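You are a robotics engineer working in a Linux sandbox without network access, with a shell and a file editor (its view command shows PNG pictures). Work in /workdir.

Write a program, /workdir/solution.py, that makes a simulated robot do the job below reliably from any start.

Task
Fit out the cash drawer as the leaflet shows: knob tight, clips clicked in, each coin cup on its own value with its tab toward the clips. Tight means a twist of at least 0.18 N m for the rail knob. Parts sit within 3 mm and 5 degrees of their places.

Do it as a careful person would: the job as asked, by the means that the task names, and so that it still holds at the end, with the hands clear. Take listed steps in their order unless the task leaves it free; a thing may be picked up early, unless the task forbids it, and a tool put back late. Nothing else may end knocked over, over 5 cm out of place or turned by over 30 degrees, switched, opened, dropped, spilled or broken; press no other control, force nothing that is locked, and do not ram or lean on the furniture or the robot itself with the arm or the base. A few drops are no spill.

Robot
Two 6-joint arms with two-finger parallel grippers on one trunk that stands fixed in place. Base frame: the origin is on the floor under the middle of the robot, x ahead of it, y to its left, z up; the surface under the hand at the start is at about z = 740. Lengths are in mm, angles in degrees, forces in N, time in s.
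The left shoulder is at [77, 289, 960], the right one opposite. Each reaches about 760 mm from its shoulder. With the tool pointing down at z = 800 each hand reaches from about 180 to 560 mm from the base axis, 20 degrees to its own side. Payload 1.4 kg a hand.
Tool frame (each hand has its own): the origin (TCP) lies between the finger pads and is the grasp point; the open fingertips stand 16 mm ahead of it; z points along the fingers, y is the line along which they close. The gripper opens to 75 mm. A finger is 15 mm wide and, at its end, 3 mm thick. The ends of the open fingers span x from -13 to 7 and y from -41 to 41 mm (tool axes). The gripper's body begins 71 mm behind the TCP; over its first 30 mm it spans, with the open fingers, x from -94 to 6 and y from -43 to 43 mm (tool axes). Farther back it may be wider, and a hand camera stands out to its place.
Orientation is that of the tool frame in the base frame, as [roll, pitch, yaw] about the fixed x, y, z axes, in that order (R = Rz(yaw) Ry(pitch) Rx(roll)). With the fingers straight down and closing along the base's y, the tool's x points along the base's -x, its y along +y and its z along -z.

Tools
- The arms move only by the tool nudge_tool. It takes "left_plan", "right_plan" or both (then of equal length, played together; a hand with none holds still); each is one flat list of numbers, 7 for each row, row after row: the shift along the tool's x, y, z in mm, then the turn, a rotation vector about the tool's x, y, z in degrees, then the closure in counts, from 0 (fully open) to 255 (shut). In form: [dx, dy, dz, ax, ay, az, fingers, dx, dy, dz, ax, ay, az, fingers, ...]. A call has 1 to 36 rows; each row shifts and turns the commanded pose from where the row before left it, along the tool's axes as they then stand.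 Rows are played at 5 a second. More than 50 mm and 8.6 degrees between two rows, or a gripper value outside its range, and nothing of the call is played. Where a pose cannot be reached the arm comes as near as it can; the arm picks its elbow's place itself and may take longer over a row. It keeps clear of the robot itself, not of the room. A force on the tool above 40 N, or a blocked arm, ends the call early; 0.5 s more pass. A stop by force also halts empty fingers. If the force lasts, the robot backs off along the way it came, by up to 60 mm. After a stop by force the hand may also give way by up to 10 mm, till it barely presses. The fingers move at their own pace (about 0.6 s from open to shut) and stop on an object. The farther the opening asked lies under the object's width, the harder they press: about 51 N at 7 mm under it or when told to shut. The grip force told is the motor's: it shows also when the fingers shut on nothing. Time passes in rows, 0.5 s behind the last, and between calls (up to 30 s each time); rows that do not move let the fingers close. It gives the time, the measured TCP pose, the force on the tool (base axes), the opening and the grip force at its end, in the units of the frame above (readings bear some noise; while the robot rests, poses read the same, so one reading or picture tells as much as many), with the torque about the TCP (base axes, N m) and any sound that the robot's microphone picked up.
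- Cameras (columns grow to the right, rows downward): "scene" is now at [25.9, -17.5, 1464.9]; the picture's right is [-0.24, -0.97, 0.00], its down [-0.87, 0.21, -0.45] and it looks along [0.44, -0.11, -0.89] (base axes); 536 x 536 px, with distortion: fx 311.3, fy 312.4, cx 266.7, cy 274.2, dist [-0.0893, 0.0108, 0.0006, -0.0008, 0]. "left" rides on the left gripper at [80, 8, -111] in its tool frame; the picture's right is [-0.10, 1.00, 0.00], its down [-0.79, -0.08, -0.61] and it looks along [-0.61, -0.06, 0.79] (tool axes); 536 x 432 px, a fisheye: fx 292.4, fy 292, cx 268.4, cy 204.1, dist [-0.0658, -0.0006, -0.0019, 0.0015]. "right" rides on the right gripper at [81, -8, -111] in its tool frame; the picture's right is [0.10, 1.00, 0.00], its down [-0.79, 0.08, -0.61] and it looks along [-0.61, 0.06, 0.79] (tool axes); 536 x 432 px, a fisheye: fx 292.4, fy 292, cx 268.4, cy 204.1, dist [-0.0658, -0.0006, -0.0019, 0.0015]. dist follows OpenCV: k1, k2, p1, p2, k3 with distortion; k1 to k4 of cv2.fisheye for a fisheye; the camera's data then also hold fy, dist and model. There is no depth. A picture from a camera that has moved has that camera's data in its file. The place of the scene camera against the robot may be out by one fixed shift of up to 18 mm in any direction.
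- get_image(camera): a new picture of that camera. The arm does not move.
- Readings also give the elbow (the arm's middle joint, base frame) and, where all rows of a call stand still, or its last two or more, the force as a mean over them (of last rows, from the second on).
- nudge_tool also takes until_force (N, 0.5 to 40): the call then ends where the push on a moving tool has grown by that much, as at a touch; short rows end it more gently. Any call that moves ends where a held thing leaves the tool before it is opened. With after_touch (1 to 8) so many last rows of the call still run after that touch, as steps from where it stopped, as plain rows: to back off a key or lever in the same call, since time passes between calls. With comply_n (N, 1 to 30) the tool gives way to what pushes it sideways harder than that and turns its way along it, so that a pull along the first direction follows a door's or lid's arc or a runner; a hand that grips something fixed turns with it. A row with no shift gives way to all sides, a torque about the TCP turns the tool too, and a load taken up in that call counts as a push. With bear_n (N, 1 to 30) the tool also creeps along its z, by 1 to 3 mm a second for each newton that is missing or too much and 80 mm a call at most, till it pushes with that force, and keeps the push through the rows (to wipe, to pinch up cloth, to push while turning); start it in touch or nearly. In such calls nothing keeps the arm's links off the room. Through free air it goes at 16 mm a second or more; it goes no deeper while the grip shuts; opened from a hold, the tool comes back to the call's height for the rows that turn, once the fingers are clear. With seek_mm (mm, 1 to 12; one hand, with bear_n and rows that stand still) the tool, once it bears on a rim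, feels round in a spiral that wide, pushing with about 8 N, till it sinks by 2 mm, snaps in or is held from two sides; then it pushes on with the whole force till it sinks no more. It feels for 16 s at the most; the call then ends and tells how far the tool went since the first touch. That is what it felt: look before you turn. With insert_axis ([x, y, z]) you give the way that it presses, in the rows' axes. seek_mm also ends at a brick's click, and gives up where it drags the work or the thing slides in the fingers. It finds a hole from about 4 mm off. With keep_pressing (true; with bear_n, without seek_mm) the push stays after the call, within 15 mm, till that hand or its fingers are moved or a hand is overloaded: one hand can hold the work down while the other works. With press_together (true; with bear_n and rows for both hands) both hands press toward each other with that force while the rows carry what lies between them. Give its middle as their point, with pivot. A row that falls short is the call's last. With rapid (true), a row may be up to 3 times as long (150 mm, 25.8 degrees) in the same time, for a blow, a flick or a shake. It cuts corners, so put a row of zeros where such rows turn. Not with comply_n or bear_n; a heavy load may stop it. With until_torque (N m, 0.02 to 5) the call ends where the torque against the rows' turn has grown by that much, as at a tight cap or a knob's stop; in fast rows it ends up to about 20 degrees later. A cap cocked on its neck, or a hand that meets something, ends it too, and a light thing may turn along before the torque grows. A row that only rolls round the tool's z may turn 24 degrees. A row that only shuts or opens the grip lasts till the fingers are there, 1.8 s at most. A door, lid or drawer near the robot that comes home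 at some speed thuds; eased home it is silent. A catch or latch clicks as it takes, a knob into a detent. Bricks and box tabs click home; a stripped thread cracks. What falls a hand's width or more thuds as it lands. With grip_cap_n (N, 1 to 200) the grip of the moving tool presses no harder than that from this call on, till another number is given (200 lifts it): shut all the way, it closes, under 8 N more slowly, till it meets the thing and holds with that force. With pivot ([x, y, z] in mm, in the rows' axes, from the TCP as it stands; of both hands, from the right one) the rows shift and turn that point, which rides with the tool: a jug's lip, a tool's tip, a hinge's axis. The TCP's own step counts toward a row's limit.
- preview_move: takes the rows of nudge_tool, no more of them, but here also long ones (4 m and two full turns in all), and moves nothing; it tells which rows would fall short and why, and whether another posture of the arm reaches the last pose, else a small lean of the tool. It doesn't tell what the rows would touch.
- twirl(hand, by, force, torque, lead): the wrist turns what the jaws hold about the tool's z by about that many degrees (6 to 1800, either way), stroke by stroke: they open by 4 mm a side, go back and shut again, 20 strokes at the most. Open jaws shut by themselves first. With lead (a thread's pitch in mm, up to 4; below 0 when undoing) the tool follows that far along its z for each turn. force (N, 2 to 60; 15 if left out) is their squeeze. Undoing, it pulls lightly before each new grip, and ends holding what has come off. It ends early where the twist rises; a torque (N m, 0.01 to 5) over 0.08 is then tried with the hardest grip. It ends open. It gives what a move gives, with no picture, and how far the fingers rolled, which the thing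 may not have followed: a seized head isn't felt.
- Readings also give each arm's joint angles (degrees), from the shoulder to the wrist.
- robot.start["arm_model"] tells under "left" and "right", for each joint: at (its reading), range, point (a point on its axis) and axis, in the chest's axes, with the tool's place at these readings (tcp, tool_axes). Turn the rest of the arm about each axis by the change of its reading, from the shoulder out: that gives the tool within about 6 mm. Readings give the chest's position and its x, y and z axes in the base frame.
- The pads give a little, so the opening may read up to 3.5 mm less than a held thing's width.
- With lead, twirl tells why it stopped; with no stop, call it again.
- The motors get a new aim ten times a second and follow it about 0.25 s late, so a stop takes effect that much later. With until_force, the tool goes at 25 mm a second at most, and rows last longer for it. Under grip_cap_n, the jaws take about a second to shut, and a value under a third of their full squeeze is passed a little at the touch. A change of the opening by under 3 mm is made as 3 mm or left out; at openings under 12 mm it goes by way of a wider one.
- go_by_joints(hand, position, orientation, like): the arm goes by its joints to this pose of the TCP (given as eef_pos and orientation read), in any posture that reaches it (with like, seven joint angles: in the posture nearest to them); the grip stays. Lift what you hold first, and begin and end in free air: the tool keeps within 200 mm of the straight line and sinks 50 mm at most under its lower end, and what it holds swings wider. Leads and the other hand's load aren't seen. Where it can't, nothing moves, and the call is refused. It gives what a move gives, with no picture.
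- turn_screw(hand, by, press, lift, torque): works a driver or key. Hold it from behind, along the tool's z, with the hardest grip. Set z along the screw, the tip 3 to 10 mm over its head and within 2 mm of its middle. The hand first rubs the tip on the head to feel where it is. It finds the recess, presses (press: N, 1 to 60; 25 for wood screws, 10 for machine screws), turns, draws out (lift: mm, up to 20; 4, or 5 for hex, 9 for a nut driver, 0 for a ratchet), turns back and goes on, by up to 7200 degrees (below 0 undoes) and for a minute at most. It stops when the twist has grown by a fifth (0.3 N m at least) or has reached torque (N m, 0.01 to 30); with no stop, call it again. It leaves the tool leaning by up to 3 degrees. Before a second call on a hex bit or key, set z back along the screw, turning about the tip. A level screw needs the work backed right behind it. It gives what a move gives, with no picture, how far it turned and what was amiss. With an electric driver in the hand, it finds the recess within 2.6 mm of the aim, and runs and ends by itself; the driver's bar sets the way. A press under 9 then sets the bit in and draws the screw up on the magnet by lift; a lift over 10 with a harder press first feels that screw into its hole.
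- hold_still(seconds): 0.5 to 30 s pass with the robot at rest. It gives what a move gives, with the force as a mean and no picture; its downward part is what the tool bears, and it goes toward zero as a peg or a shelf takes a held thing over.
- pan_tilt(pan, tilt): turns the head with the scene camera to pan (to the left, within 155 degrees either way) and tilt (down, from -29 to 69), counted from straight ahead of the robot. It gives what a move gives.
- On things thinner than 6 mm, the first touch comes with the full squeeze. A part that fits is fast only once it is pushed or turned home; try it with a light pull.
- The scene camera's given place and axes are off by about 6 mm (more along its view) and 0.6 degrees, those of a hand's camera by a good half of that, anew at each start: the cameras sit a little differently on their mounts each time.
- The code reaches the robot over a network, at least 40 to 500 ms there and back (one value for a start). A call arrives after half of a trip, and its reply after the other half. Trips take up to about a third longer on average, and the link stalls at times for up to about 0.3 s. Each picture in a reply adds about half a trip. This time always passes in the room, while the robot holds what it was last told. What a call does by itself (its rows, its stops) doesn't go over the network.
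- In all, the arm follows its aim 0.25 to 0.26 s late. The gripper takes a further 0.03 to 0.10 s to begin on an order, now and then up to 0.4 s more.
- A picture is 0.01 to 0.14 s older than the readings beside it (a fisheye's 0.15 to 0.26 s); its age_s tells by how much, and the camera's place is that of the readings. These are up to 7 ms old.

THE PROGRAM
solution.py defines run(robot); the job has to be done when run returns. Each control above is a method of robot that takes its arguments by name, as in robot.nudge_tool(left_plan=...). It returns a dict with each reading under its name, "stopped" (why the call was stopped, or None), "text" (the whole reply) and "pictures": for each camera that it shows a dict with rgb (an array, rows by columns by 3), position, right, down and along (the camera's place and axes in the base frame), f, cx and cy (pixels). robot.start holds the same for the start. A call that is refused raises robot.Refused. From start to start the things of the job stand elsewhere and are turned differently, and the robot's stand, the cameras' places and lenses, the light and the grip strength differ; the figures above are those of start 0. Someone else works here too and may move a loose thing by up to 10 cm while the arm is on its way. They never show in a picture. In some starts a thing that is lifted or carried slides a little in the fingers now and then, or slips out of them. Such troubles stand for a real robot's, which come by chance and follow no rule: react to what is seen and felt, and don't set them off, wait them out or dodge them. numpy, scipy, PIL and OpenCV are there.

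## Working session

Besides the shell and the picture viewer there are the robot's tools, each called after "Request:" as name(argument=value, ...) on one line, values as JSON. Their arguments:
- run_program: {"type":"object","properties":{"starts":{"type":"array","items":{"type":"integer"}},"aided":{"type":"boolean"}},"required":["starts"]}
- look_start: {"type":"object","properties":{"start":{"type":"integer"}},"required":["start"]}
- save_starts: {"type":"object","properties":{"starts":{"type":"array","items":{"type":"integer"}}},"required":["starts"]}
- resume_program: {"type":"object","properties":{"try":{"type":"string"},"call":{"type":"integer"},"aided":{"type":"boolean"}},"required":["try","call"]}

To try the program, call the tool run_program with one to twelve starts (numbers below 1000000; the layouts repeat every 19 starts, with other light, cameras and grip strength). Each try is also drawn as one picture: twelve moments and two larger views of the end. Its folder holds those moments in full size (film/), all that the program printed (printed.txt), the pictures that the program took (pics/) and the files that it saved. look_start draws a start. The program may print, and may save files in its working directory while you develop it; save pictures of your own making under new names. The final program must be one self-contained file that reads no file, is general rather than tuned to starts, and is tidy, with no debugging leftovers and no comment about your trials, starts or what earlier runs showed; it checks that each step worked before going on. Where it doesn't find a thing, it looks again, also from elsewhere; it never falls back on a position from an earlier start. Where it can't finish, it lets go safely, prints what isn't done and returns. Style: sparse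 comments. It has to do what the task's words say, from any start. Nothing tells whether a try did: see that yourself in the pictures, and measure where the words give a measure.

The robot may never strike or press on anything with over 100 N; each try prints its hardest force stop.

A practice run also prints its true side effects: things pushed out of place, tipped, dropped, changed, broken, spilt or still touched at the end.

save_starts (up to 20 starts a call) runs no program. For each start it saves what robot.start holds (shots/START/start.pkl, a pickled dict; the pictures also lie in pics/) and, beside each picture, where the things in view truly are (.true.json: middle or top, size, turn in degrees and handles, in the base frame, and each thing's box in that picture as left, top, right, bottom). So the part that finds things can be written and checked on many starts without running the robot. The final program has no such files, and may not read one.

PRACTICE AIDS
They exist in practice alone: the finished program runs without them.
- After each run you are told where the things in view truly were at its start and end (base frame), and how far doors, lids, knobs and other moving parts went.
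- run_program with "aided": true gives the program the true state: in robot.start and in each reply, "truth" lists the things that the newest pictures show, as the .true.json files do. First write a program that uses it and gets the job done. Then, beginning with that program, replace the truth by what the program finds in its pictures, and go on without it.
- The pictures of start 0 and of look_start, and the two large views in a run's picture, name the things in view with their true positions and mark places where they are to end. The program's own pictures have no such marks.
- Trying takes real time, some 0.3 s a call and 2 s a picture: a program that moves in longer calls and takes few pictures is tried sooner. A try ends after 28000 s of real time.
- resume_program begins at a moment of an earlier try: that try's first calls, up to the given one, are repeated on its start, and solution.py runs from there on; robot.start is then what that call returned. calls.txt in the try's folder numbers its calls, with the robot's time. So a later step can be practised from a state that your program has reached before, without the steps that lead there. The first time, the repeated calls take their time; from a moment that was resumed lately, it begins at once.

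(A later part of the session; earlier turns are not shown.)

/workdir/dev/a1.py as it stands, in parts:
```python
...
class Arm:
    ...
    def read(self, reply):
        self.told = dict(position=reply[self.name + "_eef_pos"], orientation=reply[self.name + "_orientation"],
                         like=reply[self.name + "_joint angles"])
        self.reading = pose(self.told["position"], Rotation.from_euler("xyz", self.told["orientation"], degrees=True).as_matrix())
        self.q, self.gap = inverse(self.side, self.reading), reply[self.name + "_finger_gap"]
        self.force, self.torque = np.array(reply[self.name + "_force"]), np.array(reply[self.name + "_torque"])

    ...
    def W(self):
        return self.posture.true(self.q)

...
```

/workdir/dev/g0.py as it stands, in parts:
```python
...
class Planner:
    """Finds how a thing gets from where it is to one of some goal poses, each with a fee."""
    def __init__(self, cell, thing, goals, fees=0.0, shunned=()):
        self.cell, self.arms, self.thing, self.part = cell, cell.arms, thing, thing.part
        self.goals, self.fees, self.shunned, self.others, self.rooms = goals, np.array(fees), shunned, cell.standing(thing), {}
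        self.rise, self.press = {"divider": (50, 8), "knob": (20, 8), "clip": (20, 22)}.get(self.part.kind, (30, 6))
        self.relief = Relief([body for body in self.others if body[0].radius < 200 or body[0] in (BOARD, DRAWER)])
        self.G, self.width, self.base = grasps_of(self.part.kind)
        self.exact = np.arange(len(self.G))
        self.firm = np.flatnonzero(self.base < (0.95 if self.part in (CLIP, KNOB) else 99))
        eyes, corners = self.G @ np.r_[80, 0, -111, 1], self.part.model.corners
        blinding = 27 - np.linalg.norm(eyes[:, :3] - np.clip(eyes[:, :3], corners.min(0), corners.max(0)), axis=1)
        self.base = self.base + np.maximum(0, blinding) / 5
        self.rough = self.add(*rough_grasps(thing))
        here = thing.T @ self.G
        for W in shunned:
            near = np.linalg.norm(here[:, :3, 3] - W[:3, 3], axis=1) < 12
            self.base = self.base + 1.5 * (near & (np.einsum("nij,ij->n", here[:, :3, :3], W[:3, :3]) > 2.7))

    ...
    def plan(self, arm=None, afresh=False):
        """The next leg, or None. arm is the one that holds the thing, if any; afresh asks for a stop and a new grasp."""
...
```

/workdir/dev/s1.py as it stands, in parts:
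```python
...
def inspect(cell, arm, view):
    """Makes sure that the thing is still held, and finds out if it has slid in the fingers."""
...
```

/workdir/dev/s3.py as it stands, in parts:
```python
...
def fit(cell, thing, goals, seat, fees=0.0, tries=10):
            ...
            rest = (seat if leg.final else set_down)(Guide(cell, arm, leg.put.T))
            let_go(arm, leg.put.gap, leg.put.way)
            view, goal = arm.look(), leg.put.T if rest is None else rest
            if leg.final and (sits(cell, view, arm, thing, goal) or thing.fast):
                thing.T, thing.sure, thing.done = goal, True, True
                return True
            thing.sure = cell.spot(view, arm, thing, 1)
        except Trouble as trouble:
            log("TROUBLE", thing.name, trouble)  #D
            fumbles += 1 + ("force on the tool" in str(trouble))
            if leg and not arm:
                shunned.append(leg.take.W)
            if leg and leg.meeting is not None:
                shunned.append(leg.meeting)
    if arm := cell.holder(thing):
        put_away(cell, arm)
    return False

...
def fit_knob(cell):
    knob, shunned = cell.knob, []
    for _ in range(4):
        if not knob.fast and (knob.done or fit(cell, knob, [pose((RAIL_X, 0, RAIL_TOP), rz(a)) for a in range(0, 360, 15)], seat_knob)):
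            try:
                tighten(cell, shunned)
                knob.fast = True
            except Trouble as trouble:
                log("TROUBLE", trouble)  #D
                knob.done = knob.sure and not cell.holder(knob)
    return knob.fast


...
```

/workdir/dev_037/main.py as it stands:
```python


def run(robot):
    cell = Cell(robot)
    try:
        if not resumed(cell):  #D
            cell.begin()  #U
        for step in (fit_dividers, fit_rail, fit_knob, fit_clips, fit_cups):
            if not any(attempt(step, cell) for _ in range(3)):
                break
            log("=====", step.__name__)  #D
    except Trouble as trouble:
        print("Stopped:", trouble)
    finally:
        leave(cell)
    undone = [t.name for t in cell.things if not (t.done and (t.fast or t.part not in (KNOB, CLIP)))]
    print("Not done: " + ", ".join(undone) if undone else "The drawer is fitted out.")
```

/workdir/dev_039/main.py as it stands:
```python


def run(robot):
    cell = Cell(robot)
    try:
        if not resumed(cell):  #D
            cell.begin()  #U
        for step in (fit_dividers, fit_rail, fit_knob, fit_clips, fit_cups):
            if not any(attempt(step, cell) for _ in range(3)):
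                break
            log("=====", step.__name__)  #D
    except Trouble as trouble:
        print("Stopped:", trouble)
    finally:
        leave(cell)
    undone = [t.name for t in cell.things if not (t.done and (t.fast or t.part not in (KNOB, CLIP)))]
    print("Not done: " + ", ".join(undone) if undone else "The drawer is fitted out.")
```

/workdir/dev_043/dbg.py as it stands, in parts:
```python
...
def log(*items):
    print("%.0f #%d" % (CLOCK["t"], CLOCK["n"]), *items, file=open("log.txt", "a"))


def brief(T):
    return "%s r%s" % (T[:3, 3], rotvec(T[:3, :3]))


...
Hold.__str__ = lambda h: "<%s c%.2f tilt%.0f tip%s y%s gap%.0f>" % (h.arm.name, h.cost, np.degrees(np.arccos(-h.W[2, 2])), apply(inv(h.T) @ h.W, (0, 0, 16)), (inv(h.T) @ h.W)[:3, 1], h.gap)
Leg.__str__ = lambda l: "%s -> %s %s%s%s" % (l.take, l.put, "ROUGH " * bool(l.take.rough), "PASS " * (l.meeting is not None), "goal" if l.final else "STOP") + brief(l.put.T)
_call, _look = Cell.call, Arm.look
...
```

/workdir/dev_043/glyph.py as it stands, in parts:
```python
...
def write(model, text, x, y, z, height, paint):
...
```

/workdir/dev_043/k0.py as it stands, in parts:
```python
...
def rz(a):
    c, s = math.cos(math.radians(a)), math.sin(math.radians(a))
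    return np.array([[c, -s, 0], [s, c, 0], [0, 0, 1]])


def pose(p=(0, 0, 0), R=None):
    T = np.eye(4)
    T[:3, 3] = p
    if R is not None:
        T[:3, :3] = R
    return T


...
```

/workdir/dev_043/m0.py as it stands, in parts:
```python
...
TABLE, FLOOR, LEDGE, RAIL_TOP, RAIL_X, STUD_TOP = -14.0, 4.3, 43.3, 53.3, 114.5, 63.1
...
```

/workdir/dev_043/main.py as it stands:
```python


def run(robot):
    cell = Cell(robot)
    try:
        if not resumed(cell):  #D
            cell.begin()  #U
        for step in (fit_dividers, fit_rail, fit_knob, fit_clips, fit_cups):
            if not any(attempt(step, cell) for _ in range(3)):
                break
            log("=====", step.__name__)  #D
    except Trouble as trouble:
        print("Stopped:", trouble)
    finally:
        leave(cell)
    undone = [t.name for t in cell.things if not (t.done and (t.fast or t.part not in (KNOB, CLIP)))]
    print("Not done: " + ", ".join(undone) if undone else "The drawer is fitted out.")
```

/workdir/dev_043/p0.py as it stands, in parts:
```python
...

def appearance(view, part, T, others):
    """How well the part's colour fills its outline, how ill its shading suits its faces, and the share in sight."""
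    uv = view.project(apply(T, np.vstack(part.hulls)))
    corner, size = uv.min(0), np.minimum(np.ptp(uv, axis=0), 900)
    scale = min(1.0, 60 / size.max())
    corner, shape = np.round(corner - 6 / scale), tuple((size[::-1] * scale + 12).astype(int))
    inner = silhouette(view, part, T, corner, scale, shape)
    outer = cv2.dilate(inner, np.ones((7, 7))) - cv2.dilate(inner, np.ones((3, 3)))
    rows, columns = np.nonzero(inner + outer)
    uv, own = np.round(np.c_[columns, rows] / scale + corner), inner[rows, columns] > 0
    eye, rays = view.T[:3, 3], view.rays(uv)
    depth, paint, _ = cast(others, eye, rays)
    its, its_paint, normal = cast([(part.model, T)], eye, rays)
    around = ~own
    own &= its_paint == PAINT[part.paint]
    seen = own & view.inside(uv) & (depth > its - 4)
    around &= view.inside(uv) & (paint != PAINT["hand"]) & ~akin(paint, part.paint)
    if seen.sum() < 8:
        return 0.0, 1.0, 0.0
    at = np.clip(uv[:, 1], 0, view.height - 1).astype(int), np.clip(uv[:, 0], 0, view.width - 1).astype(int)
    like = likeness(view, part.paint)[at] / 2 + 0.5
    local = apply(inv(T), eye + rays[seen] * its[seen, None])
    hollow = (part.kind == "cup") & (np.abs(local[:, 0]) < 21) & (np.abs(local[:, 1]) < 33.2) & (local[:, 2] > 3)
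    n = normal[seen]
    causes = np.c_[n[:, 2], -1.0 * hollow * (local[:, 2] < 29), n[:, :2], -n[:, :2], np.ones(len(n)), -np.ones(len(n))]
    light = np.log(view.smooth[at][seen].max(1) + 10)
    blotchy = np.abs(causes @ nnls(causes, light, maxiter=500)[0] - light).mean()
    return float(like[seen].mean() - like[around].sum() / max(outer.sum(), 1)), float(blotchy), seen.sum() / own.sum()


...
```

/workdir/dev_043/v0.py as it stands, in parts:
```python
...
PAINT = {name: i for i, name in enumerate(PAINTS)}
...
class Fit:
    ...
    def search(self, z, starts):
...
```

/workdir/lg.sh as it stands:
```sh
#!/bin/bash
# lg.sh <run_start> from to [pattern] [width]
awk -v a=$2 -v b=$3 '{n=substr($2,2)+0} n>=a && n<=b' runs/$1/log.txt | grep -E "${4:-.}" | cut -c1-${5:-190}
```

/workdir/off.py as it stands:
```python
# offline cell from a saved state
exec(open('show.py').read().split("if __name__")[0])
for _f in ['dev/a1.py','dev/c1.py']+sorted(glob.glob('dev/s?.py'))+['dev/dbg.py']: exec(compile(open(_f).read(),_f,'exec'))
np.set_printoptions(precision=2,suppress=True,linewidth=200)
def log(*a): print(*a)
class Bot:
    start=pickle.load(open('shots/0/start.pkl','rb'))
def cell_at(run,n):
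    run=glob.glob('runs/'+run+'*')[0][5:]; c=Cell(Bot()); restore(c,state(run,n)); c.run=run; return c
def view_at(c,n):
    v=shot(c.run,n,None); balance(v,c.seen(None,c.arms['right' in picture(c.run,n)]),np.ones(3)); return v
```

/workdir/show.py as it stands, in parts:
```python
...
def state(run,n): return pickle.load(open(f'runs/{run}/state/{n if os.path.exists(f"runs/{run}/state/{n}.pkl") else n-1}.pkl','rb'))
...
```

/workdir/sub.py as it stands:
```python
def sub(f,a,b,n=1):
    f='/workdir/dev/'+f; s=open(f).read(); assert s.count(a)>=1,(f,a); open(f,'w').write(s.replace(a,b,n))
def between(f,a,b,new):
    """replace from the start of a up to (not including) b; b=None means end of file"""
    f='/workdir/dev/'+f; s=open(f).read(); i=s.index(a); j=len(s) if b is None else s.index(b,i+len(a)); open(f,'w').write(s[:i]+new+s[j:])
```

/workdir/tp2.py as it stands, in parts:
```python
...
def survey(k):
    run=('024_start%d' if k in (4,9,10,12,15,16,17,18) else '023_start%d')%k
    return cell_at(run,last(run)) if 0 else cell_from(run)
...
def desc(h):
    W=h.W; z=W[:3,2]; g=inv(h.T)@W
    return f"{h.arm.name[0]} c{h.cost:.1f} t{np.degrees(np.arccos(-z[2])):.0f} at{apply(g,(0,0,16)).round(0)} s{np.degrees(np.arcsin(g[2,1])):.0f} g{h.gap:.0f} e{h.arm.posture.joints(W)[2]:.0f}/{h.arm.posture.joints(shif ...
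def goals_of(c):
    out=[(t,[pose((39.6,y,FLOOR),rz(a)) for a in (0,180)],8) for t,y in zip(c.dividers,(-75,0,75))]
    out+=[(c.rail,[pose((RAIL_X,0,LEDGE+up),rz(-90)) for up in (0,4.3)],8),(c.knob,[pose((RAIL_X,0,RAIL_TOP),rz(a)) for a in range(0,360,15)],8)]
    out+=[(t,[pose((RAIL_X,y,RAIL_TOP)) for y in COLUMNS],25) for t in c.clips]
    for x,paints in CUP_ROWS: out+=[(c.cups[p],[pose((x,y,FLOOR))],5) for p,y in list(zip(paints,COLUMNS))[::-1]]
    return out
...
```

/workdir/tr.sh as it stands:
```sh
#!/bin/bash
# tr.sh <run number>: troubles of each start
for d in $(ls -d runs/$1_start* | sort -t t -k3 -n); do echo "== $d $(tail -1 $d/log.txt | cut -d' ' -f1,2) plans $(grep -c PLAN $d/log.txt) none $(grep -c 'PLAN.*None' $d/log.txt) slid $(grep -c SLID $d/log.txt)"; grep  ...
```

```bash
cd /workdir; python - <<'E'
from sub import *
sub('dbg.py','+ brief(l.put.T)','+ (brief(l.put.T) if l.put else "")')
E
./mk.sh main.py; (timeout 560 python tp3.py 0 1 2 3 4 5 6 7 8 > tp3a.txt 2>&1 &  ALL=1 timeout 560 python tp3.py 9 10 11 12 13 14 15 16 17 18 > tp3b.txt 2>&1; wait); cat tp3a.txt | cut -c1-190; grep -E "==|rail|NONE|ROUGH" tp3b.txt | cut -c1-190
```

```text
<string>:11: RuntimeWarning: invalid value encountered in arcsin
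== layout 0 [ 372. -139.]
   clip [104. 450.  -4.] 2.1s l c3.9 t57 at[-42.   7.  -5.] s-46 g18 e74/74 -> r c0.4 t8 at[0. 0. 6.] s0 g33 e78/74 PASS y-112
   grey cup [ -41. -482.    9.] 5.0s r c1.1 t1 at[-14.  -0.  15.] snan g46 e81/78 -> l c0.6 t15 at[21. -1. 39.] s0 g20 e67/64 PASS y38
== layout 1 [ 319. -131.]
== layout 2 [471.   4.]
   clip [158. 176.   5.] 5.9s l c3.3 t38 at[0. 0. 5.] s90 g41 e54/53 -> l c1.1 t53 at[0. 0. 5.] s90 g41 e143/143 STOP [ -9. 348.  10.] up[ 0. -1. -0.]
   clip [-45. 334.  10.] 3.0s l c1.3 t1 at[-78.   6. -40.] s30 g26 e110/109 -> r c0.9 t30 at[3. 0. 4.] s0 g33 e64/60 PASS y-112
   purple cup [ 147. -228.   26.] 2.2s r c1.0 t22 at[20. -0. 39.] s0 g48 e61/57 -> r c0.2 t23 at[20. -0. 39.] s0 g48 e142/139 STOP [-117. -226.    0.] up[0. 0. 1.]
   purple cup [-117. -226.   26.] 0.1s r c0.3 t0 at[21. -0. 35.] s0 g20 e127/124 -> r c0.2 t0 at[21. -0. 35.] s0 g20 e93/90 y-112
== layout 3 [419. -43.]
   clip [174. 184.   4.] 2.7s l c2.2 t30 at[-79.   2. -41.] s-60 g26 e47/45 -> r c0.9 t30 at[3. 0. 4.] s0 g33 e94/91 PASS y-112
== layout 4 [413. -29.]
   clip [182.  41.   1.] 4.7s l c7.1 t46 at[-57.   0. -20.] s31 g25 e43/42 ROUGH -> l c1.1 t39 at[-57.   0. -20.] s31 g25 e138/137 STOP [ 21. 291.  10.] up[ 0. -1. -0.]
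   clip [ -9. 316.  10.] 3.2s l c1.1 t1 at[-78.   6. -40.] s30 g26 e108/106 -> r c0.6 t15 at[2. 0. 3.] s0 g33 e57/52 PASS y-112
   clip [125. 198.   9.] 4.7s l c3.0 t31 at[-78.  -1. -40.] s-60 g19 e66/63 -> r c1.1 t22 at[2. 0. 3.] s0 g26 e59/54 PASS y-38
== layout 5 [463.  14.]
   clip [182.  99.  -0.] 4.1s l c7.7 t34 at[ 2. -2.  7.] s34 g40 e53/51 ROUGH -> l c1.8 t57 at[ 2. -2.  7.] s34 g47 e148/148 STOP [-16. 408.  10.] up[ 0. -1. -0.]
   clip [ -9. 370.  10.] 2.9s l c1.2 t1 at[-78.   6. -40.] s-15 g26 e75/73 -> r c1.0 t30 at[3. 0. 4.] s0 g33 e57/52 PASS y-112
   red cup [ 183. -378.   21.] 1.9s r c0.6 t36 at[21. -6. 38.] s-0 g20 e55/52 -> r c1.3 t52 at[21. -6. 38.] s0 g20 e73/72 STOP [-81. 208.   0.] up[0. 0. 1.]
   red cup [-81. 208.  26.] 0.1s l c0.8 t0 at[-22.  16.  16.] s0 g18 e110/107 -> l c0.2 t0 at[-22.  16.  16.] s0 g18 e60/57 y-38
== layout 6 [320. -25.]
   clip [136. 192.   8.] 2.6s l c1.1 t7 at[-79.   6. -41.] s-30 g26 e61/59 -> r c0.3 t0 at[0. 0. 3.] s0 g33 e74/70 PASS y-112
   orange cup [ -25. -483.    9.] 3.6s r c1.9 t37 at[ 12. -34.  18.] s0 g18 e84/84 -> r c1.8 t53 at[ 12. -34.  18.] s0 g18 e160/159 STOP [  63. -334.    0.] up[0. 0. 1.]
   orange cup [  63. -334.   26.] 0.1s r c0.3 t0 at[21. -0. 35.] s0 g20 e105/103 -> r c0.1 t0 at[21. -0. 35.] s0 g20 e74/70 y112
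== layout 7 [475. -34.]
   clip [100. 212.  33.] 2.0s l c0.8 t32 at[3. 0. 4.] s-0 g33 e66/62 -> l c1.0 t30 at[3. 0. 4.] s0 g33 e51/45 STOP [114. 112.  55.] up[0. 0. 1.]
   clip [ 78. 112.  41.] 0.2s r c1.9 t60 at[3. 0. 7.] s0 g33 e58/56 -> r c1.7 t60 at[3. 0. 7.] s0 g33 e107/106 y-112
   yellow cup [ 138. -364.   25.] 1.9s r c0.4 t30 at[21. -4. 36.] s0 g20 e59/56 -> r c0.6 t30 at[21. -4. 36.] s0 g20 e90/87 STOP [  -9. -262.    0.] up[0. 0. 1.]
   yellow cup [  -9. -262.   26.] 0.1s r c0.3 t0 at[21. -0. 35.] s0 g20 e85/83 -> r c0.2 t0 at[21. -0. 35.] s0 g20 e81/78 y-38
== layout 8 [414. -97.]
   clip [177.  -5.   3.] 5.3s r c4.4 t28 at[-46.   3.  -8.] s-54 g22 e46/43 ROUGH -> r c1.0 t35 at[-46.   3.  -8.] s-54 g22 e69/67 STOP [-74. 224.  10.] up[ 0. -1. -0.]
   clip [-81. 262.  10.] 3.3s l c1.1 t1 at[-78.   6. -40.] s30 g26 e124/122 -> r c0.6 t8 at[1. 0. 3.] s0 g33 e54/49 PASS y-112
   clip [ 33. 205.   9.] 3.3s l c1.3 t14 at[-78.   6. -39.] s30 g26 e108/106 -> r c0.8 t15 at[2. 0. 3.] s0 g26 e60/55 PASS y-38
   purple cup [ 180. -414.   18.] 1.7s r c0.4 t27 at[21. -6. 37.] s-0 g20 e55/52 -> r c0.8 t45 at[21. -6. 37.] s0 g20 e158/155 STOP [ -45. -244.    0.] up[0. 0. 1.]
   purple cup [ -45. -244.   26.] 0.1s r c0.0 t0 at[21. -0. 35.] s0 g20 e109/106 -> r c0.3 t0 at[21. -0. 35.] s0 g20 e129/126 y-112
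== layout 9 [ 417. -149.]
   rail [ -0. 400.  13.] 0.4s l c3.0 t46 at[-13.   0.   3.] s9 g45 e154/152 -> l c1.2 t46 at[-13.   0.   3.] s9 g45 e53/50 y0
   clip [170.  31.   3.] 5.6s r c5.1 t28 at[1. 1. 7.] s-17 g43 e49/47 ROUGH -> r c1.3 t27 at[1. 1. 7.] s-17 g43 e59/57 STOP [ 57. 201.  10.] up[ 0. -1. -0.]
== layout 10 [428.  72.]
   rail [ -0. 400.  13.] 0.1s l c0.3 t23 at[1. 0. 2.] s0 g44 e119/117 -> l c0.7 t22 at[ 1. -0.  2.] s0 g44 e56/51 y0
== layout 11 [429.  10.]
   rail [ -0. 400.  13.] 0.1s l c0.6 t38 at[ 2. -0.  2.] s0 g44 e138/137 -> l c1.2 t38 at[ 2. -0.  2.] s0 g44 e56/52 y0
== layout 12 [379.  47.]
   rail [  0. 400.  13.] 0.1s l c0.2 t15 at[1. 0. 2.] s-0 g44 e118/116 -> l c0.4 t15 at[ 1. -0.  2.] s0 g44 e63/58 y0
== layout 13 [363. -89.]
   rail [  0. 400.  13.] 0.1s l c0.5 t38 at[2. 0. 2.] s-0 g44 e153/151 -> l c1.3 t38 at[ 2. -0.  2.] s0 g44 e52/48 y0
== layout 14 [427.  20.]
   rail [ -0. 400.  13.] 0.2s l c1.1 t45 at[ 1. -0.  4.] s0 g44 e141/139 -> l c1.5 t45 at[1. 0. 4.] s0 g44 e52/48 y0
   clip [176. 211.   4.] 3.7s l c3.7 t22 at[-78.   0. -40.] s69 g33 e51/48 ROUGH -> l c1.7 t47 at[-78.   0. -40.] s69 g26 e142/141 STOP [ 45. 384.  10.] up[ 0. -1. -0.]
== layout 15 [433.   6.]
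   rail [  0. 400.  13.] 0.1s l c0.6 t38 at[ 2. -0.  2.] s0 g44 e138/136 -> l c1.3 t38 at[ 2. -0.  2.] s0 g44 e54/49 y0
== layout 16 [335. -49.]
   rail [ -0. 400.  13.] 0.1s l c0.2 t15 at[ 1. -0.  2.] s0 g44 e140/138 -> l c0.4 t15 at[ 1. -0.  2.] s0 g44 e58/53 y0
== layout 17 [317. -40.]
   rail [  0. 400.  13.] 0.2s l c0.6 t15 at[ 1. -0.  2.] s-0 g44 e142/140 -> l c0.4 t15 at[ 1. -0.  2.] s0 g44 e59/54 y0
== layout 18 [372. -46.]
   rail [  0. 400.  13.] 0.1s l c0.6 t37 at[ 2. -0.  2.] s-0 g44 e150/148 -> l c1.1 t38 at[ 2. -0.  2.] s0 g44 e61/57 y0
```

```bash
cd /workdir; cat > t51.py <<'E'
__name__='x'
exec(open('tp2.py').read())
for k in (2,3,4,5,7,8,9):
    c=survey(k); jobs=goals_of(c)
    for t,goals,press in jobs[:3]: t.T=goals[0]; t.done=True
    goals=[pose((RAIL_X, 0, LEDGE + up), rz(-90)) for up in (0, 4.3)]
    P=Planner(c,c.rail,goals,(0,0.8)); leg=P.plan()
    print(k,desc(leg.take),'->',desc(leg.put),leg.put.T[2,3],leg.meeting is not None)
E
python t51.py; ./lg.sh 043_start43 128 215 "." 170 | cut -c1-170 | awk 'NR<22 || NR>38' | head -60
```

```text
2 l c3.1 t46 at[-13.   0.   3.] s9 g45 e137/136 -> l c2.5 t46 at[-13.   0.   3.] s9 g45 e49/45 47.599999999999994 False
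3 l c1.6 t45 at[-0. -0.  5.] s0 g44 e148/147 -> l c1.6 t45 at[0. 0. 5.] s0 g44 e53/49 43.3 False
4 l c2.0 t45 at[-15.   0.   5.] s0 g44 e150/148 -> l c1.9 t45 at[-15.   0.   5.] s0 g44 e47/43 43.3 False
5 l c2.5 t46 at[1. 0. 4.] s9 g45 e135/134 -> l c2.7 t46 at[1. 0. 4.] s9 g45 e51/47 47.599999999999994 False
7 l c3.7 t46 at[-14.   0.   4.] s12 g45 e140/139 -> l c2.8 t46 at[-14.   0.   4.] s12 g45 e47/42 47.599999999999994 False
8 l c2.0 t45 at[-15.   0.   5.] s0 g44 e155/154 -> l c1.9 t45 at[-15.   0.   5.] s0 g44 e47/43 43.3 False
9 l c3.0 t46 at[-13.   0.   3.] s9 g45 e154/152 -> l c2.0 t46 at[-13.   0.   3.] s9 g45 e53/50 47.599999999999994 False
266 #128 approach 0 [ 0.6 -0.3  0.4  0.2 -0.4  0.1] [-3.1 -0.9  3.1]
267 #129 closed 27.4 28.95
271 #131 look left [112.7  26.6  91.5] fix [-0.3  0.5 -1.6  0.1  0.1 -0.2] sup 0.56 262 True
271 #131 held <0.64 sup0.57 n288 col0.94 bl0.34 sh0.73 [114.2   2.2  80.4] r[  0.2   1.1 -89. ]> change [-0.3 -0.1  0.5] [0.  0.4 0.1]
273 #132 go 31.0 [0. 0. 0. 0.] is [-0.7  3.7 28. ] F [ 5.2 -0.6 -0.1] M [0.8 0.4 0.2] gap 27.4
273 #133 look left [113.4  26.6  84.1] fix [-0.  -0.3  0.8 -0.2  0.   0. ] sup 0.51 237 True
273 #133 held <0.63 sup0.57 n288 col0.93 bl0.34 sh0.73 [114.8   2.8  71.6] r[  0.5   1.  -89.5]> change [-0.1  0.   0.3] [ 0.1 -0.1  0. ]
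274 #134 go 24.0 [0. 0. 0. 0.] is [ 0.4  1.2 22.3] F [ 1.1 -1.1 -0.6] M [1.2 0.1 0.2] gap 27.4
275 #135 go 13.8 [0. 0. 0. 0.] is [ 0.4 -3.1 19.2] F [-6.   2.8  2.8] M [0.7 1.  0.7] gap 27.4
276 #136 go 12.8 [0. 0. 0. 0.] is [ 0.2 -4.5 18.9] F [-1.3  0.1  5.6] M [0.5 0.7 0. ] gap 27.4
278 #137 go 13.8 [-0.1  1.8  0.   0. ] is [-0.8 -4.1 18.9] F [7.7 0.  5.8] M [-0.2  1.1 -0.3] gap 27.4
279 #138 go 13.8 [0.4 3.6 0.  0. ] is [-0.1 -1.5 19.1] F [0.1 1.4 5. ] M [-0.6  1.3  0. ] gap 27.4
281 #139 go 13.8 [0.4 4.5 0.  0. ] is [ 0.4 -1.6 19.4] F [ 7.2 -0.1  5. ] M [-0.3  0.2 -0.3] gap 27.4
282 #140 go 13.8 [0.2 5.7 0.  0. ] is [-0.5 -0.8 19.2] F [ 8.1 -0.4  4.2] M [-0.4  0.7 -0.1] gap 27.4
284 #141 go 13.8 [0.5 6.6 0.  0. ] is [-0.1  1.  19.3] F [6.2 0.  4.9] M [-0.2  1.3  0. ] gap 27.4
286 #142 go 13.8 [1.  5.8 0.  0. ] is [ 1.2  0.4 19.2] F [ 4.8 -0.1  4.3] M [-0.1  0.8  0.5] gap 27.4
287 #143 go 13.8 [0.1 5.6 0.  0. ] is [ 0.5  0.  19.1] F [6.6 0.6 5.6] M [-0.4  0.8  0. ] gap 27.4
288 #144 go 23.8 [0.1 5.6 0.  0. ] is [ 0.6  1.9 21.5] F [-5.9  1.8 -2.8] M [-0.5 -0.3  0. ] gap 27.4
288 #145 held <0.62 sup0.59 n288 col0.90 bl0.35 sh0.73 [116.2   0.9  65.7] r[ -0.5  -1.8 -90.4]> change [-0.2  0.   0.2] [ 0.1 -0.2  0. ]
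290 #146 go 13.8 [-0.2  5.5  0.   0. ] is [ 0.1  0.8 19.1] F [0.5 1.3 5. ] M [-0.2  1.1 -0.3] gap 27.4
292 #147 go 13.8 [-0.3  4.5  0.   0. ] is [-0.1 -1.4 19.2] F [2.6 1.4 4.7] M [-0.5  0.7 -0.6] gap 27.4
317 #165 go 23.8 [-0.8  7.2  0.   0. ] is [-0.9  2.6 20.5] F [-4.6  1.4 -0.9] M [-1.2 -0.4  0. ] gap 27.4
317 #166 held <0.57 sup0.58 n288 col0.83 bl0.36 sh0.72 [114.6   1.5  64.4] r[ -0.8  -2.2 -90.5]> change [0.1 0.  0.2] [ 0.1 -0.2 -0. ]
319 #167 go 13.8 [-0.9  6.   0.   0. ] is [-0.5  0.1 18.6] F [-9.5  3.6  6.3] M [-0.7  0.4 -0.5] gap 27.4
321 #168 go 13.8 [-0.3  5.4  0.   0. ] is [-0.   0.4 18.7] F [-1.3  1.7  6. ] M [ 0.3  1.  -0.3] gap 27.4
322 #169 go 13.8 [-0.2  4.6  0.   0. ] is [-0.  -0.4 18.5] F [-0.6  0.7  7.6] M [-0.3  1.  -0.2] gap 27.4
324 #170 go 13.8 [-0.2  3.7  0.   0. ] is [ 0.4 -2.2 19. ] F [6.5 1.3 7.9] M [-0.9  0.9 -0.7] gap 27.4
326 #171 go 13.8 [-0.2  7.1  0.   0. ] is [-1.  -0.2 18.4] F [-0.1  1.4  6.3] M [-0.6  1.  -0.3] gap 27.4
327 #172 go 13.8 [0.6 8.1 0.  0. ] is [ 0.3  1.9 18.8] F [0.8 0.9 6. ] M [-0.4  1.  -0.1] gap 27.4
327 #172 TROUBLE rail it does not go in
327 #172 PLAN rail <left c0.00 tilt47 tip[-12.7   0.5   0.6] y[0.  1.  0.1] gap46> -> <right c4.88 tilt60 tip[14.1  0.1  4.5] y[ 0.  -1.  -0.1] gap45> PASS goal[114.5   0
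336 #175 look right [-150.   -81.5  177.9] fix [ 0.7 -1.2  0.6  0.2  0.1  0.1] sup 0.76 402 True
336 #175 passed <0.26 sup0.55 n133 col0.00 bl0.19 sh0.99 [-148.6   -8.   131.8] r[ -9.1  -6.4 -80.4]> change [-3.3  1.8  5.1] [ 7.  -4.3  9.6]
338 #176 TROUBLE rail the other hand can't make it out
338 #176 PLAN rail <left c0.00 tilt47 tip[-12.7   0.5   0.6] y[0.  1.  0.1] gap46> -> <left c1.33 tilt45 tip[-12.7   0.5   0.6] y[0.  1.  0.1] gap46> STOP[  0. 400.   8.]
342 #178 look left [-28.4 397.2  43.1] fix [-0.5 -0.4 -0.1  0.  -0.  -0.2] sup 0.68 42 True
342 #178 held <0.78 sup0.55 n286 col0.95 bl0.12 sh0.75 [ -3.7 398.7  31.1] r[ 0.4  1.4 -0.2]> change [ 0.4 -0.   0.1] [ 0.  0. -0.]
344 #179 go 21.0 [0. 0. 0. 0.] is [-4.8 -2.6 16.3] F [-0.2  0.2  1.4] M [-0.5  1.3 -0.6] gap 27.4
344 #180 look left [-28.7 396.7  36.3] fix [-0.2 -0.1  0.1 -0.  -0.  -0.1] sup 0.74 34 True
344 #180 held <0.79 sup0.55 n288 col0.95 bl0.12 sh0.72 [ -5.  397.9  24.3] r[ 0.4  1.5 -0.3]> change [-0.3  0.   0.1] [ 0.1 -0.1 -0. ]
345 #181 go 14.0 [0. 0. 0. 0.] is [-0.8  0.1 13.3] F [-1.7 -0.3  2.5] M [-0.2  1.7 -0.1] gap 27.4
346 #182 go -2.5 [0. 0. 0. 0.] is [2.4 1.9 0.8] F [-3.1 -1.1  8. ] M [-1.1  2.6 -0.4] gap 27.7
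350 #185 look left [-20.5 393.4  60. ] fix [ 0.9  0.3  1.2  0.2  0.1 -0.2] sup 0.62 290 True
350 #185 track rail <0.86 sup0.80 n191 col0.88 bl0.17 sh0.44 [  2.6 400.1   7.3] r[-0.3 -0.3  0.1]>
350 #185 PLAN rail <left c3.12 tilt46 tip[-12.9   0.3   2.9] y[-0.   1.   0.2] gap45> -> <left c2.17 tilt46 tip[-12.9   0.3   2.9] y[0.  1.  0.2] gap45> goal[114.5   0.  
355 #188 look left [-19.9 391.9  61. ] fix [ 0.6  0.1  0.2  0.   0.  -0.1] sup 0.64 288 True
355 #188 track rail <0.87 sup0.81 n178 col0.88 bl0.16 sh0.42 [  2.3 400.1   7.2] r[-0.5 -0.3  0.1]>
355 #188 track knob <1.06 sup0.89 n117 col0.99 bl0.10 sh1.00 [-67.9 340.2   0.1] r[ 0.2  0.2 -1.5]>
355 #188 take 0.2705609874275193 0.14582005338373777 2
357 #189 approach 13 [ 0.4  0.6 -0.4 -0.  -0.4 -0.2] [ 0.3 -1.5  2.4]
358 #190 approach 0 [-0.2 -0.8  0.  -0.  -0.2 -0.3] [ 0.8 -0.7  3.4]
358 #191 closed 28.1 28.95
362 #193 look left [113.3  25.9  92. ] fix [ 0.1 -0.4  0.1 -0.1  0.  -0. ] sup 0.53 273 True
362 #193 held <0.72 sup0.73 n266 col0.93 bl0.37 sh0.69 [114.4   3.4  76.9] r[  0.1   2.1 -89.7]> change [-1.  -0.  -0.1] [-0.   0.1 -0.1]
364 #194 go 31.0 [0. 0. 0. 0.] is [-1.6  3.4 25.1] F [ 2.4 -1.1 -0.5] M [1.  0.7 0.3] gap 28.1
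364 #195 look left [112.6  25.1  83.3] fix [-0.2 -0.2  0.1 -0.  -0.  -0. ] sup 0.52 231 True
364 #195 held <0.69 sup0.72 n265 col0.88 bl0.38 sh0.68 [113.9   2.6  68.3] r[  0.2   2.  -89.8]> change [-0.3 -0.  -0.1] [-0.   0.1 -0. ]
365 #196 go 24.0 [0. 0. 0. 0.] is [ 0.4  0.2 21.1] F [11.5 -3.5 -0.1] M [1.  0.4 0. ] gap 28.1
367 #197 go 13.8 [0. 0. 0. 0.] is [ 2.7 -2.8 20.1] F [10.9 -1.3  2.3] M [ 0.6  0.5 -0.3] gap 28.1
367 #198 go 12.8 [0. 0. 0. 0.] is [ 2.6 -4.1 19.6] F [6.8 0.4 4.4] M [ 0.3  0.4 -0.5] gap 28.1
```

```bash
cd /workdir; python - <<'E'
import glob,re
rows=[]
for f in sorted(glob.glob('runs/03[3-9]*/log.txt')+glob.glob('runs/04*/log.txt')):
    L=open(f).read().splitlines()
    i=[k for k,l in enumerate(L) if 'PLAN rail' in l]
    if not i: continue
    j=[k for k,l in enumerate(L) if '===== fit_rail' in l] or [len(L)]
    seg=L[i[0]:j[0]]
    m=re.search(r'(tilt\d+) tip\[(.*?)\] y\[(.*?)\]',seg[0])
    sl=abs(float(m.group(3).split()[2]))>0.05
    rows.append((m.group(1),sl,round(float(m.group(2).split()[0])),f[5:-8],sum(' go 13.8' in l for l in seg),sum(' go 2.5' in l for l in seg),sum('TROUBLE' in l for l in seg)))
for r in sorted(rows):
    if r[0]>='tilt45' and r[0]!='tilt8': print(*r)
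E
```

```text
tilt45 False -15 037_start27 3 1 0
tilt45 False 0 037_start19 4 1 0
tilt45 False 0 037_start22 3 1 0
tilt45 False 0 037_start23 2 2 0
tilt45 False 0 037_start33 3 1 0
tilt45 False 0 039_start22 1 1 0
tilt45 False 0 041_start22 1 1 0
tilt45 False 0 041_start38 1 1 0
tilt45 False 0 041_start52 1 1 0
tilt45 False 45 041_start39 2 1 0
tilt46 True -13 037_start21 1 1 0
tilt46 True -13 041_start40 1 1 1
tilt46 True -13 041_start43 2 1 0
tilt46 True -13 043_start43 32 1 2
tilt46 True 1 037_start24 4 2 0
tilt52 False -15 039_start28 1 1 0
tilt53 False -15 037_start28 1 1 0
tilt53 False -15 039_start27 2 1 0
tilt53 False -15 041_start42 1 1 0
tilt53 False -15 043_start46 0 0 25
tilt53 False -15 043_start47 1 1 2
tilt53 True -13 037_start26 1 1 0
tilt53 True -13 039_start26 1 1 0
tilt53 True -13 043_start45 1 1 0
```

```bash
cd /workdir; python - <<'E'
from sub import *
sub('g0.py','np.maximum(0, blinding) / 5','np.maximum(0, blinding) / 12')
sub('p0.py','''    own &= its_paint == PAINT[part.paint]
''','''    own &= (its_paint == PAINT[part.paint]) & (its > NEAR)
''')
sub('p0.py','''def appearance(''','''NEAR = 30


def appearance(''')
E
cat > t52.py <<'E'
exec(open('off.py').read())
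import re
for run in ('039_start26','039_start27','041_start42','043_start45','043_start46','043_start47','041_start40','039_start22'):
    L=open(glob.glob('runs/'+run+'*/log.txt')[0]).read().splitlines()
    i=[k for k,l in enumerate(L) if 'PLAN rail' in l][0]
    ns=[int(l.split()[1][1:]) for l in L[i:i+20] if ' held ' in l][:2]
    for n in ns:
        c=cell_at(run,n-1); arm=c.arms[0]; v=view_at(c,n); 
        st=state(c.run,n); c2=cell_at(run,n); a2=c2.arms[0]
        if a2.held is None: print(run,n,'not held in state'); c2=c; a2=arm; v.T=arm.W@arm.mount
        else: a2.grip=arm.grip
        print(run,n); inspect(c2,a2,v)
E
python t52.py 2>&1 | cut -c1-170; python t51.py
```

```text
039_start26 109
held <0.18 sup0.18 n208 col0.72 bl0.31 sh1.00 [114.9    2.81  79.44] r[  1.53   2.02 -89.16]> change [0. 0. 0.] [0. 0. 0.]
039_start26 111
held <0.26 sup0.19 n198 col0.77 bl0.23 sh1.00 [114.82   3.98  71.92] r[  1.49   2.37 -89.35]> change [0. 0. 0.] [0. 0. 0.]
039_start27 122
held <0.72 sup0.57 n289 col0.93 bl0.22 sh1.00 [114.96   4.81  79.35] r[ -0.22   2.5  -89.59]> change [-1.08 -0.19  0.54] [-0.54  0.6  -0.08]
039_start27 124
held <0.74 sup0.59 n289 col0.95 bl0.22 sh1.00 [115.01   4.63  71.41] r[ -0.24   2.64 -89.67]> change [-1.03 -0.22  0.59] [-0.58  0.57 -0.09]
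041_start42 122
held <0.66 sup0.48 n280 col0.94 bl0.21 sh1.00 [111.36   4.14  77.43] r[  1.51   0.82 -89.28]> change [-0.27  0.18  0.36] [0.54 0.54 0.19]
041_start42 124
held <0.66 sup0.48 n284 col0.94 bl0.21 sh1.00 [111.74   3.9   70.64] r[  0.63   1.78 -89.39]> change [ 0.43 -0.01  0.37] [-0.11  0.51 -0.02]
043_start45 106
held <0.69 sup0.68 n208 col0.74 bl0.22 sh1.00 [113.09   3.47  81.17] r[  0.16   2.08 -89.3 ]> change [ 0.21 -0.17  0.5 ] [-0.28  0.53 -0.03]
043_start45 108
held <0.68 sup0.65 n207 col0.75 bl0.22 sh1.00 [112.91   3.88  74.52] r[  0.27   2.17 -89.25]> change [-0.23 -0.14  0.51] [-0.24  0.52 -0.01]
043_start46 121
held <0.67 sup0.55 n280 col0.88 bl0.22 sh1.00 [113.87   3.65  78.15] r[  1.08   1.3  -89.53]> change [-0.38  0.07  0.08] [ 0.38  0.4  -0.04]
043_start46 123
held <0.67 sup0.55 n279 col0.90 bl0.24 sh1.00 [114.86   3.3   70.74] r[  1.17   1.35 -89.55]> change [-0.45  0.08  0.04] [ 0.41  0.43 -0.02]
043_start47 115
held <0.64 sup0.49 n295 col0.92 bl0.23 sh1.00 [111.98   7.85  73.07] r[ -0.67   2.73 -89.65]> change [-0.31 -0.26  0.02] [-0.56  0.02 -0.41]
043_start47 117
held <0.63 sup0.49 n297 col0.91 bl0.23 sh1.00 [113.7    5.93  71.41] r[ -0.57   2.   -89.77]> change [-0.26 -0.25  0.09] [-0.48 -0.02 -0.4 ]
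041_start40 113
held <0.65 sup0.57 n278 col0.93 bl0.31 sh0.73 [110.96   3.97  80.34] r[  0.62   1.21 -89.64]> change [-0.39 -0.37  0.71] [-0.22  0.71 -0.1 ]
039_start22 141
held <0.68 sup0.75 n242 col0.96 bl0.39 sh0.35 [113.73   0.78  81.32] r[  0.24   0.46 -89.55]> change [ 0.61 -0.   -0.11] [ 0.05 -0.29 -0.12]
039_start22 143
held <0.68 sup0.74 n242 col0.98 bl0.41 sh0.35 [113.21   2.08  72.44] r[  0.3    0.77 -89.56]> change [ 0.24  0.01 -0.03] [ 0.08 -0.05  0.03]
2 l c3.1 t46 at[-13.   0.   3.] s9 g45 e137/136 -> l c2.5 t46 at[-13.   0.   3.] s9 g45 e49/45 47.599999999999994 False
3 l c1.6 t45 at[-0. -0.  5.] s0 g44 e148/147 -> l c1.6 t45 at[0. 0. 5.] s0 g44 e53/49 43.3 False
4 l c2.0 t45 at[-15.   0.   5.] s0 g44 e150/148 -> l c1.9 t45 at[-15.   0.   5.] s0 g44 e47/43 43.3 False
5 l c2.5 t46 at[1. 0. 4.] s9 g45 e135/134 -> l c2.7 t46 at[1. 0. 4.] s9 g45 e51/47 47.599999999999994 False
7 l c3.7 t46 at[-14.   0.   4.] s12 g45 e140/139 -> l c2.8 t46 at[-14.   0.   4.] s12 g45 e47/42 47.599999999999994 False
8 l c2.0 t45 at[-15.   0.   5.] s0 g44 e155/154 -> l c1.9 t45 at[-15.   0.   5.] s0 g44 e47/43 43.3 False
9 l c3.1 t53 at[-15.   0.   5.] s-0 g44 e162/161 -> l c1.7 t53 at[-15.  -0.   5.] s0 g44 e50/47 43.3 False
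```

```bash
cd /workdir; python - <<'E'
from sub import *
sub('p0.py','''NEAR = 30


def appearance(''','''def appearance(''')
sub('p0.py','(its > NEAR)\n','(its > 30)  # the camera cuts off what is nearer\n')
E
./mk.sh main.py; sed -n '/def resumed/,$p' dev/dbg.py; ls runs/043_start43/state | sort -n | sed -n '/^55[0-9]/p' | tr '\n' ' '; echo "043_start43 556" > resume.txt; ls runs | tail -3
```

```text
def resumed(cell):
    if cell.robot.start["time_s"] == 0:
        return False
    folder, n = open("/workdir/resume.txt").read().split()
    restore(cell, pickle.load(open("/workdir/runs/%s/state/%s.pkl" % (folder, n), "rb")))
    CLOCK["n"] = int(n)
    for a in cell.arms:
        a.read(cell.robot.start)
    return True


_init = Cell.__init__


def init(cell, robot):
    if robot.start["time_s"] > 0:
        robot.start["pictures"] = pickle.load(open("/workdir/shots/0/start.pkl", "rb"))["pictures"]
    _init(cell, robot)


Cell.__init__ = init


def truth(cell, word):
    o = inv(cell.trunk[1])[:3, 3]
    o = np.array([round((o[0] - 25 + 4) / 50) * 50 + 25, round((o[1] - 10) / 50) * 50 + 10, 754])
    return [(np.array(t["centre"]) - o, {k: v for k, v in t.items() if k not in ("centre", "name", "box", "size")}) for t in cell.reply.get("truth", []) if word in t["name"]]
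550.pkl 551.pkl 552.pkl 553.pkl 554.pkl 555.pkl 556.pkl 557.pkl 558.pkl 559.pkl 043_start54
043_start55
043_start56
```

Request:
resume_program(try="043_start43", call=556, aided=true)

```text
start 43: the program ran to its end; ended at 1575 s after 305 calls; force stops 0; side effects: none; picture: runs/044_start43/film.png
truly, at the start (base frame, mm): note divider middle [390.0, 225.0, 774.0], turned -90.0 degrees; note divider middle [390.0, 265.0, 774.0], turned -90.0 degrees; note divider middle [390.0, 305.0, 774.0], turned -90.0 degrees; clip rail middle [475.0, 410.0, 767.0], turned 0.0 degrees; coin cup middle [515.0, -330.0, 780.0], turned -90.0 degrees; coin cup middle [422.0, -232.0, 780.0], turned 75.0 degrees; coin cup middle [658.0, -368.0, 776.0], turned 4.0 degrees; coin cup middle [563.0, -420.0, 780.0], turned -84.0 degrees; coin cup middle [435.0, -330.0, 780.0], turned -90.0 degrees; coin cup middle [461.0, -435.0, 777.0], turned -116.0 degrees; coin cup middle [361.0, -410.0, 780.0], turned 79.0 degrees; coin cup middle [558.0, -219.0, 780.0], turned -92.0 degrees; rail knob middle [407.0, 350.0, 767.0], turned -29.0 degrees; note clip middle [653.0, 109.0, 758.0], turned 6.0 degrees; note clip middle [574.0, 310.0, 787.0], turned -90.0 degrees; note clip middle [575.0, 266.0, 787.0], turned -90.0 degrees
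truly, at the end (base frame, mm): note divider middle [518.0, -67.0, 778.0], turned -90.0 degrees; note divider middle [518.0, 9.0, 778.0], turned -90.0 degrees; note divider middle [518.0, 83.0, 778.0], turned -90.0 degrees; clip rail middle [592.0, 8.0, 803.0], turned -90.0 degrees; coin cup middle [426.0, 122.0, 784.0], turned -89.0 degrees; coin cup middle [426.0, 45.0, 784.0], turned -90.0 degrees; coin cup middle [426.0, -29.0, 784.0], turned -90.0 degrees; coin cup middle [425.0, -105.0, 784.0], turned -91.0 degrees; coin cup middle [374.0, 122.0, 784.0], turned -90.0 degrees; coin cup middle [375.0, 47.0, 784.0], turned -90.0 degrees; coin cup middle [375.0, -28.0, 784.0], turned -90.0 degrees; coin cup middle [374.0, -105.0, 784.0], turned -90.0 degrees; rail knob middle [592.0, 8.0, 821.0], turned -117.0 degrees; note clip middle [555.0, -104.0, 794.0], turned -90.0 degrees; note clip middle [556.0, 121.0, 794.0], turned -90.0 degrees; note clip middle [556.0, 46.0, 794.0], turned -90.0 degrees
The drawer is fitted out.
```

```bash
cd /workdir; ./tr.sh 044 | cut -c1-160; grep -E "PLAN|closed|TROUBLE|SLID" runs/044_start43/log.txt | head -24 | cut -c1-230
```

```text
== runs/044_start43 1569 #860 plans 16 none 2 slid 0
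    1x PLAN clip None  #558
    1x PLAN clip <left c4.47 tilt40 tip[-0.3  1.2 10.7] y[ 0.9 -0.3  0.4] gap46> -> None ROUGH STOP  #560
1125 #558 PLAN clip None
1136 #560 PLAN clip <left c4.47 tilt40 tip[-0.3  1.2 10.7] y[ 0.9 -0.3  0.4] gap46> -> None ROUGH STOP
1152 #565 closed 23.6 30.22539858982966
1162 #571 PLAN clip <left c3.37 tilt42 tip[-78.8   0.  -39.9] y[-0.  1. -0.] gap37> -> <right c0.94 tilt30 tip[3.  0.  3.8] y[0. 1. 0.] gap33> PASS goal[ 114.5 -112.5   53.3] r[0. 0. 0.]
1172 #573 PLAN clip <left c2.68 tilt43 tip[-81.1   0.  -38.9] y[-0.  1. -0.] gap37> -> <right c0.94 tilt30 tip[3.  0.  3.8] y[0. 1. 0.] gap33> PASS goal[ 114.5 -112.5   53.3] r[0. 0. 0.]
1183 #578 closed 20.9 20.8
1198 #586 closed 17.5 16.9
1216 #600 PLAN clip <left c1.59 tilt47 tip[ 0.7 -0.   8.3] y[-0.  1.  0.] gap33> -> <left c1.32 tilt45 tip[0.7 0.  8.3] y[0. 1. 0.] gap26> goal[114.5 -37.5  53.3] r[0. 0. 0.]
1227 #606 closed 17.1 16.9
1245 #622 PLAN clip <left c1.23 tilt40 tip[0.6 0.  8.2] y[ 0.  1. -0.] gap33> -> <left c0.92 tilt38 tip[0.6 0.  8.2] y[0. 1. 0.] gap26> goal[114.5  37.5  53.3] r[0. 0. 0.]
1251 #627 closed 17.1 16.9
1268 #643 PLAN clip <left c0.83 tilt32 tip[ 1.8 -0.   6. ] y[-0.  1.  0.] gap33> -> <left c0.60 tilt30 tip[1.8 0.  6. ] y[0. 1. 0.] gap33> goal[114.5 112.5  53.3] r[0. 0. 0.]
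1274 #648 closed 17.1 16.9
1288 #662 PLAN blue cup <right c0.86 tilt1 tip[-21.6  -0.   16. ] y[-1.  0. -0.] gap18> -> <right c0.18 tilt0 tip[-21.6  -0.   16. ] y[-1.  0.  0.] gap18> goal[ -52.3 -112.5    4.3] r[0. 0. 0.]
1303 #668 closed 2.3 2.5
1318 #683 PLAN red cup <right c0.67 tilt36 tip[21.4 -6.3 38.1] y[1. 0. 0.] gap20> -> <right c1.31 tilt52 tip[21.4 -6.3 38.1] y[1. 0. 0.] gap20> STOP[-81. 244.   0.] r[  0.   0. 180.]
1329 #688 closed 3.0 3.5
1340 #697 PLAN red cup <left c0.84 tilt7 tip[-21.6  -0.8  16.1] y[ 1. -0.  0.] gap18> -> <left c0.17 tilt8 tip[-21.6  -0.8  16.1] y[1. 0. 0.] gap18> goal[-52.3 -37.5   4.3] r[0. 0. 0.]
1355 #703 closed 2.3 2.5
1372 #718 PLAN grey cup <right c1.74 tilt8 tip[-21.6   0.8  16.1] y[-1.  0.  0.] gap18> -> <right c0.45 tilt7 tip[-21.6   0.8  16.1] y[-1.  0.  0.] gap18> goal[-52.3  37.5   4.3] r[0. 0. 0.]
1388 #724 closed 2.3 2.5
1413 #744 PLAN white cup <right c1.18 tilt30 tip[-21.6   3.   16.8] y[-1. -0.  0.] gap18> -> <right c0.48 tilt30 tip[-21.6   3.   16.8] y[-1.  0.  0.] gap18> goal[-52.3 112.5   4.3] r[0. 0. 0.]
1422 #749 closed 1.9 2.5
1438 #765 PLAN purple cup <right c1.02 tilt21 tip[22.5 -0.  39.2] y[0. 1. 0.] gap48> -> <right c0.30 tilt22 tip[22.5  0.  39.2] y[0. 1. 0.] gap48> goal[-103.4 -112.5    4.3] r[0. 0. 0.]
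```

```bash
cd /workdir; cat mk.sh; python - <<'E'
from sub import *
sub('s3.py','''            log("TROUBLE", thing.name, trouble)  #D
''','''            print("%s: %s" % (thing.name, trouble))
            log("TROUBLE", thing.name, trouble)  #D
''')
sub('s3.py','''                log("TROUBLE", trouble)  #D
''','''                print("knob: %s" % trouble)
                log("TROUBLE", trouble)  #D
''')
E
cat > mkfinal.py <<'E'
import glob,re
names=['k0','k1','v0','k2','glyph','m0','m1','p0','g0','a1','c1','s1','s2','s3','main']
out=[]
for n in names:
    for l in open(f'dev/{n}.py').read().splitlines():
        if l.endswith('#D'): continue
        if l.endswith('#U'): l=l[4:-2].rstrip()
        out.append(l)
s='\n'.join(out)+'\n'
s=re.sub(r'\n{4,}','\n\n\n',s)
open('final.py','w').write(s)
E
python mkfinal.py; wc final.py; python -m pyflakes final.py 2>&1 | head; python - <<'E'
import ast,re,collections
s=open('/workdir/final.py').read(); t=ast.parse(s)
words=collections.Counter(re.findall(r'[A-Za-z_]\w*',s))
for n in ast.walk(t):
    if isinstance(n,(ast.FunctionDef,ast.ClassDef)) and words[n.name]<2: print('unused def',n.name)
    if isinstance(n,ast.Name) and isinstance(n.ctx,ast.Store) and words[n.id]<2: print('unused name',n.id,n.lineno)
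    if isinstance(n,ast.Attribute) and isinstance(n.ctx,ast.Store) and words[n.attr]<2: print('unused attr',n.attr,n.lineno)
    if isinstance(n,ast.alias) and words[(n.asname or n.name).split('.')[0]]<2: print('unused import',n.name)
for f in ast.walk(t):
    if isinstance(f,ast.FunctionDef):
        st={n.id for n in ast.walk(f) if isinstance(n,ast.Name) and isinstance(n.ctx,ast.Store)}|{a.arg for a in f.args.args}
        ld={n.id for n in ast.walk(f) if isinstance(n,ast.Name) and isinstance(n.ctx,ast.Load)}
        u=st-ld-{'_','self'}
        if u: print('unused local',f.name,u)
loads={n.attr for n in ast.walk(t) if isinstance(n,ast.Attribute) and isinstance(n.ctx,ast.Load)}
print({n.attr for n in ast.walk(t) if isinstance(n,ast.Attribute) and isinstance(n.ctx,ast.Store)}-loads)
print(max(len(l) for l in s.splitlines()), sum(len(l)>135 for l in s.splitlines()))
E
grep -n "#" final.py; sed -n 1,30p final.py
```

```text
#!/bin/bash
cd /workdir/dev; cat k0.py k1.py v0.py k2.py glyph.py m0.py m1.py p0.py g0.py a1.py c1.py $(ls s?.py 2>/dev/null) dbg.py "$@" > ../solution.py; cd ..; python -m py_compile solution.py
  2673  17660 133102 final.py
python3.13: No module named pyflakes
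unused name UNSEEN 200
unused name ROLL 2156
unused attr liked 522
{'line', 'used', 't', 'liked'}
161 5
603:# Outlines of the printed values, in hundredths of a figure's height; a second loop is a counter.
629:# The station's frame lies on the mat under the drawer, with x toward the clips and y to the left.
871:# Hue, its tolerance and the least chroma, in the plane of log(red / green) and log(blue / green).
971:    own &= (its_paint == PAINT[part.paint]) & (its > 30)  # the camera cuts off what is nearer
import functools
import math
import time
import numpy as np
import cv2
from scipy.optimize import linprog, nnls
from scipy.spatial.transform import Rotation

X, Y, Z = np.eye(3)
DOWN = np.diag([-1.0, 1.0, -1.0])


def rot(v):
    return cv2.Rodrigues(np.radians(np.asarray(v, float)))[0]


def rotvec(R):
    return Rotation.from_matrix(R).as_rotvec(degrees=True)


def rx(a):
    c, s = math.cos(math.radians(a)), math.sin(math.radians(a))
    return np.array([[1, 0, 0], [0, c, -s], [0, s, c]])


def ry(a):
    c, s = math.cos(math.radians(a)), math.sin(math.radians(a))
    return np.array([[c, 0, s], [0, 1, 0], [-s, 0, c]])
```

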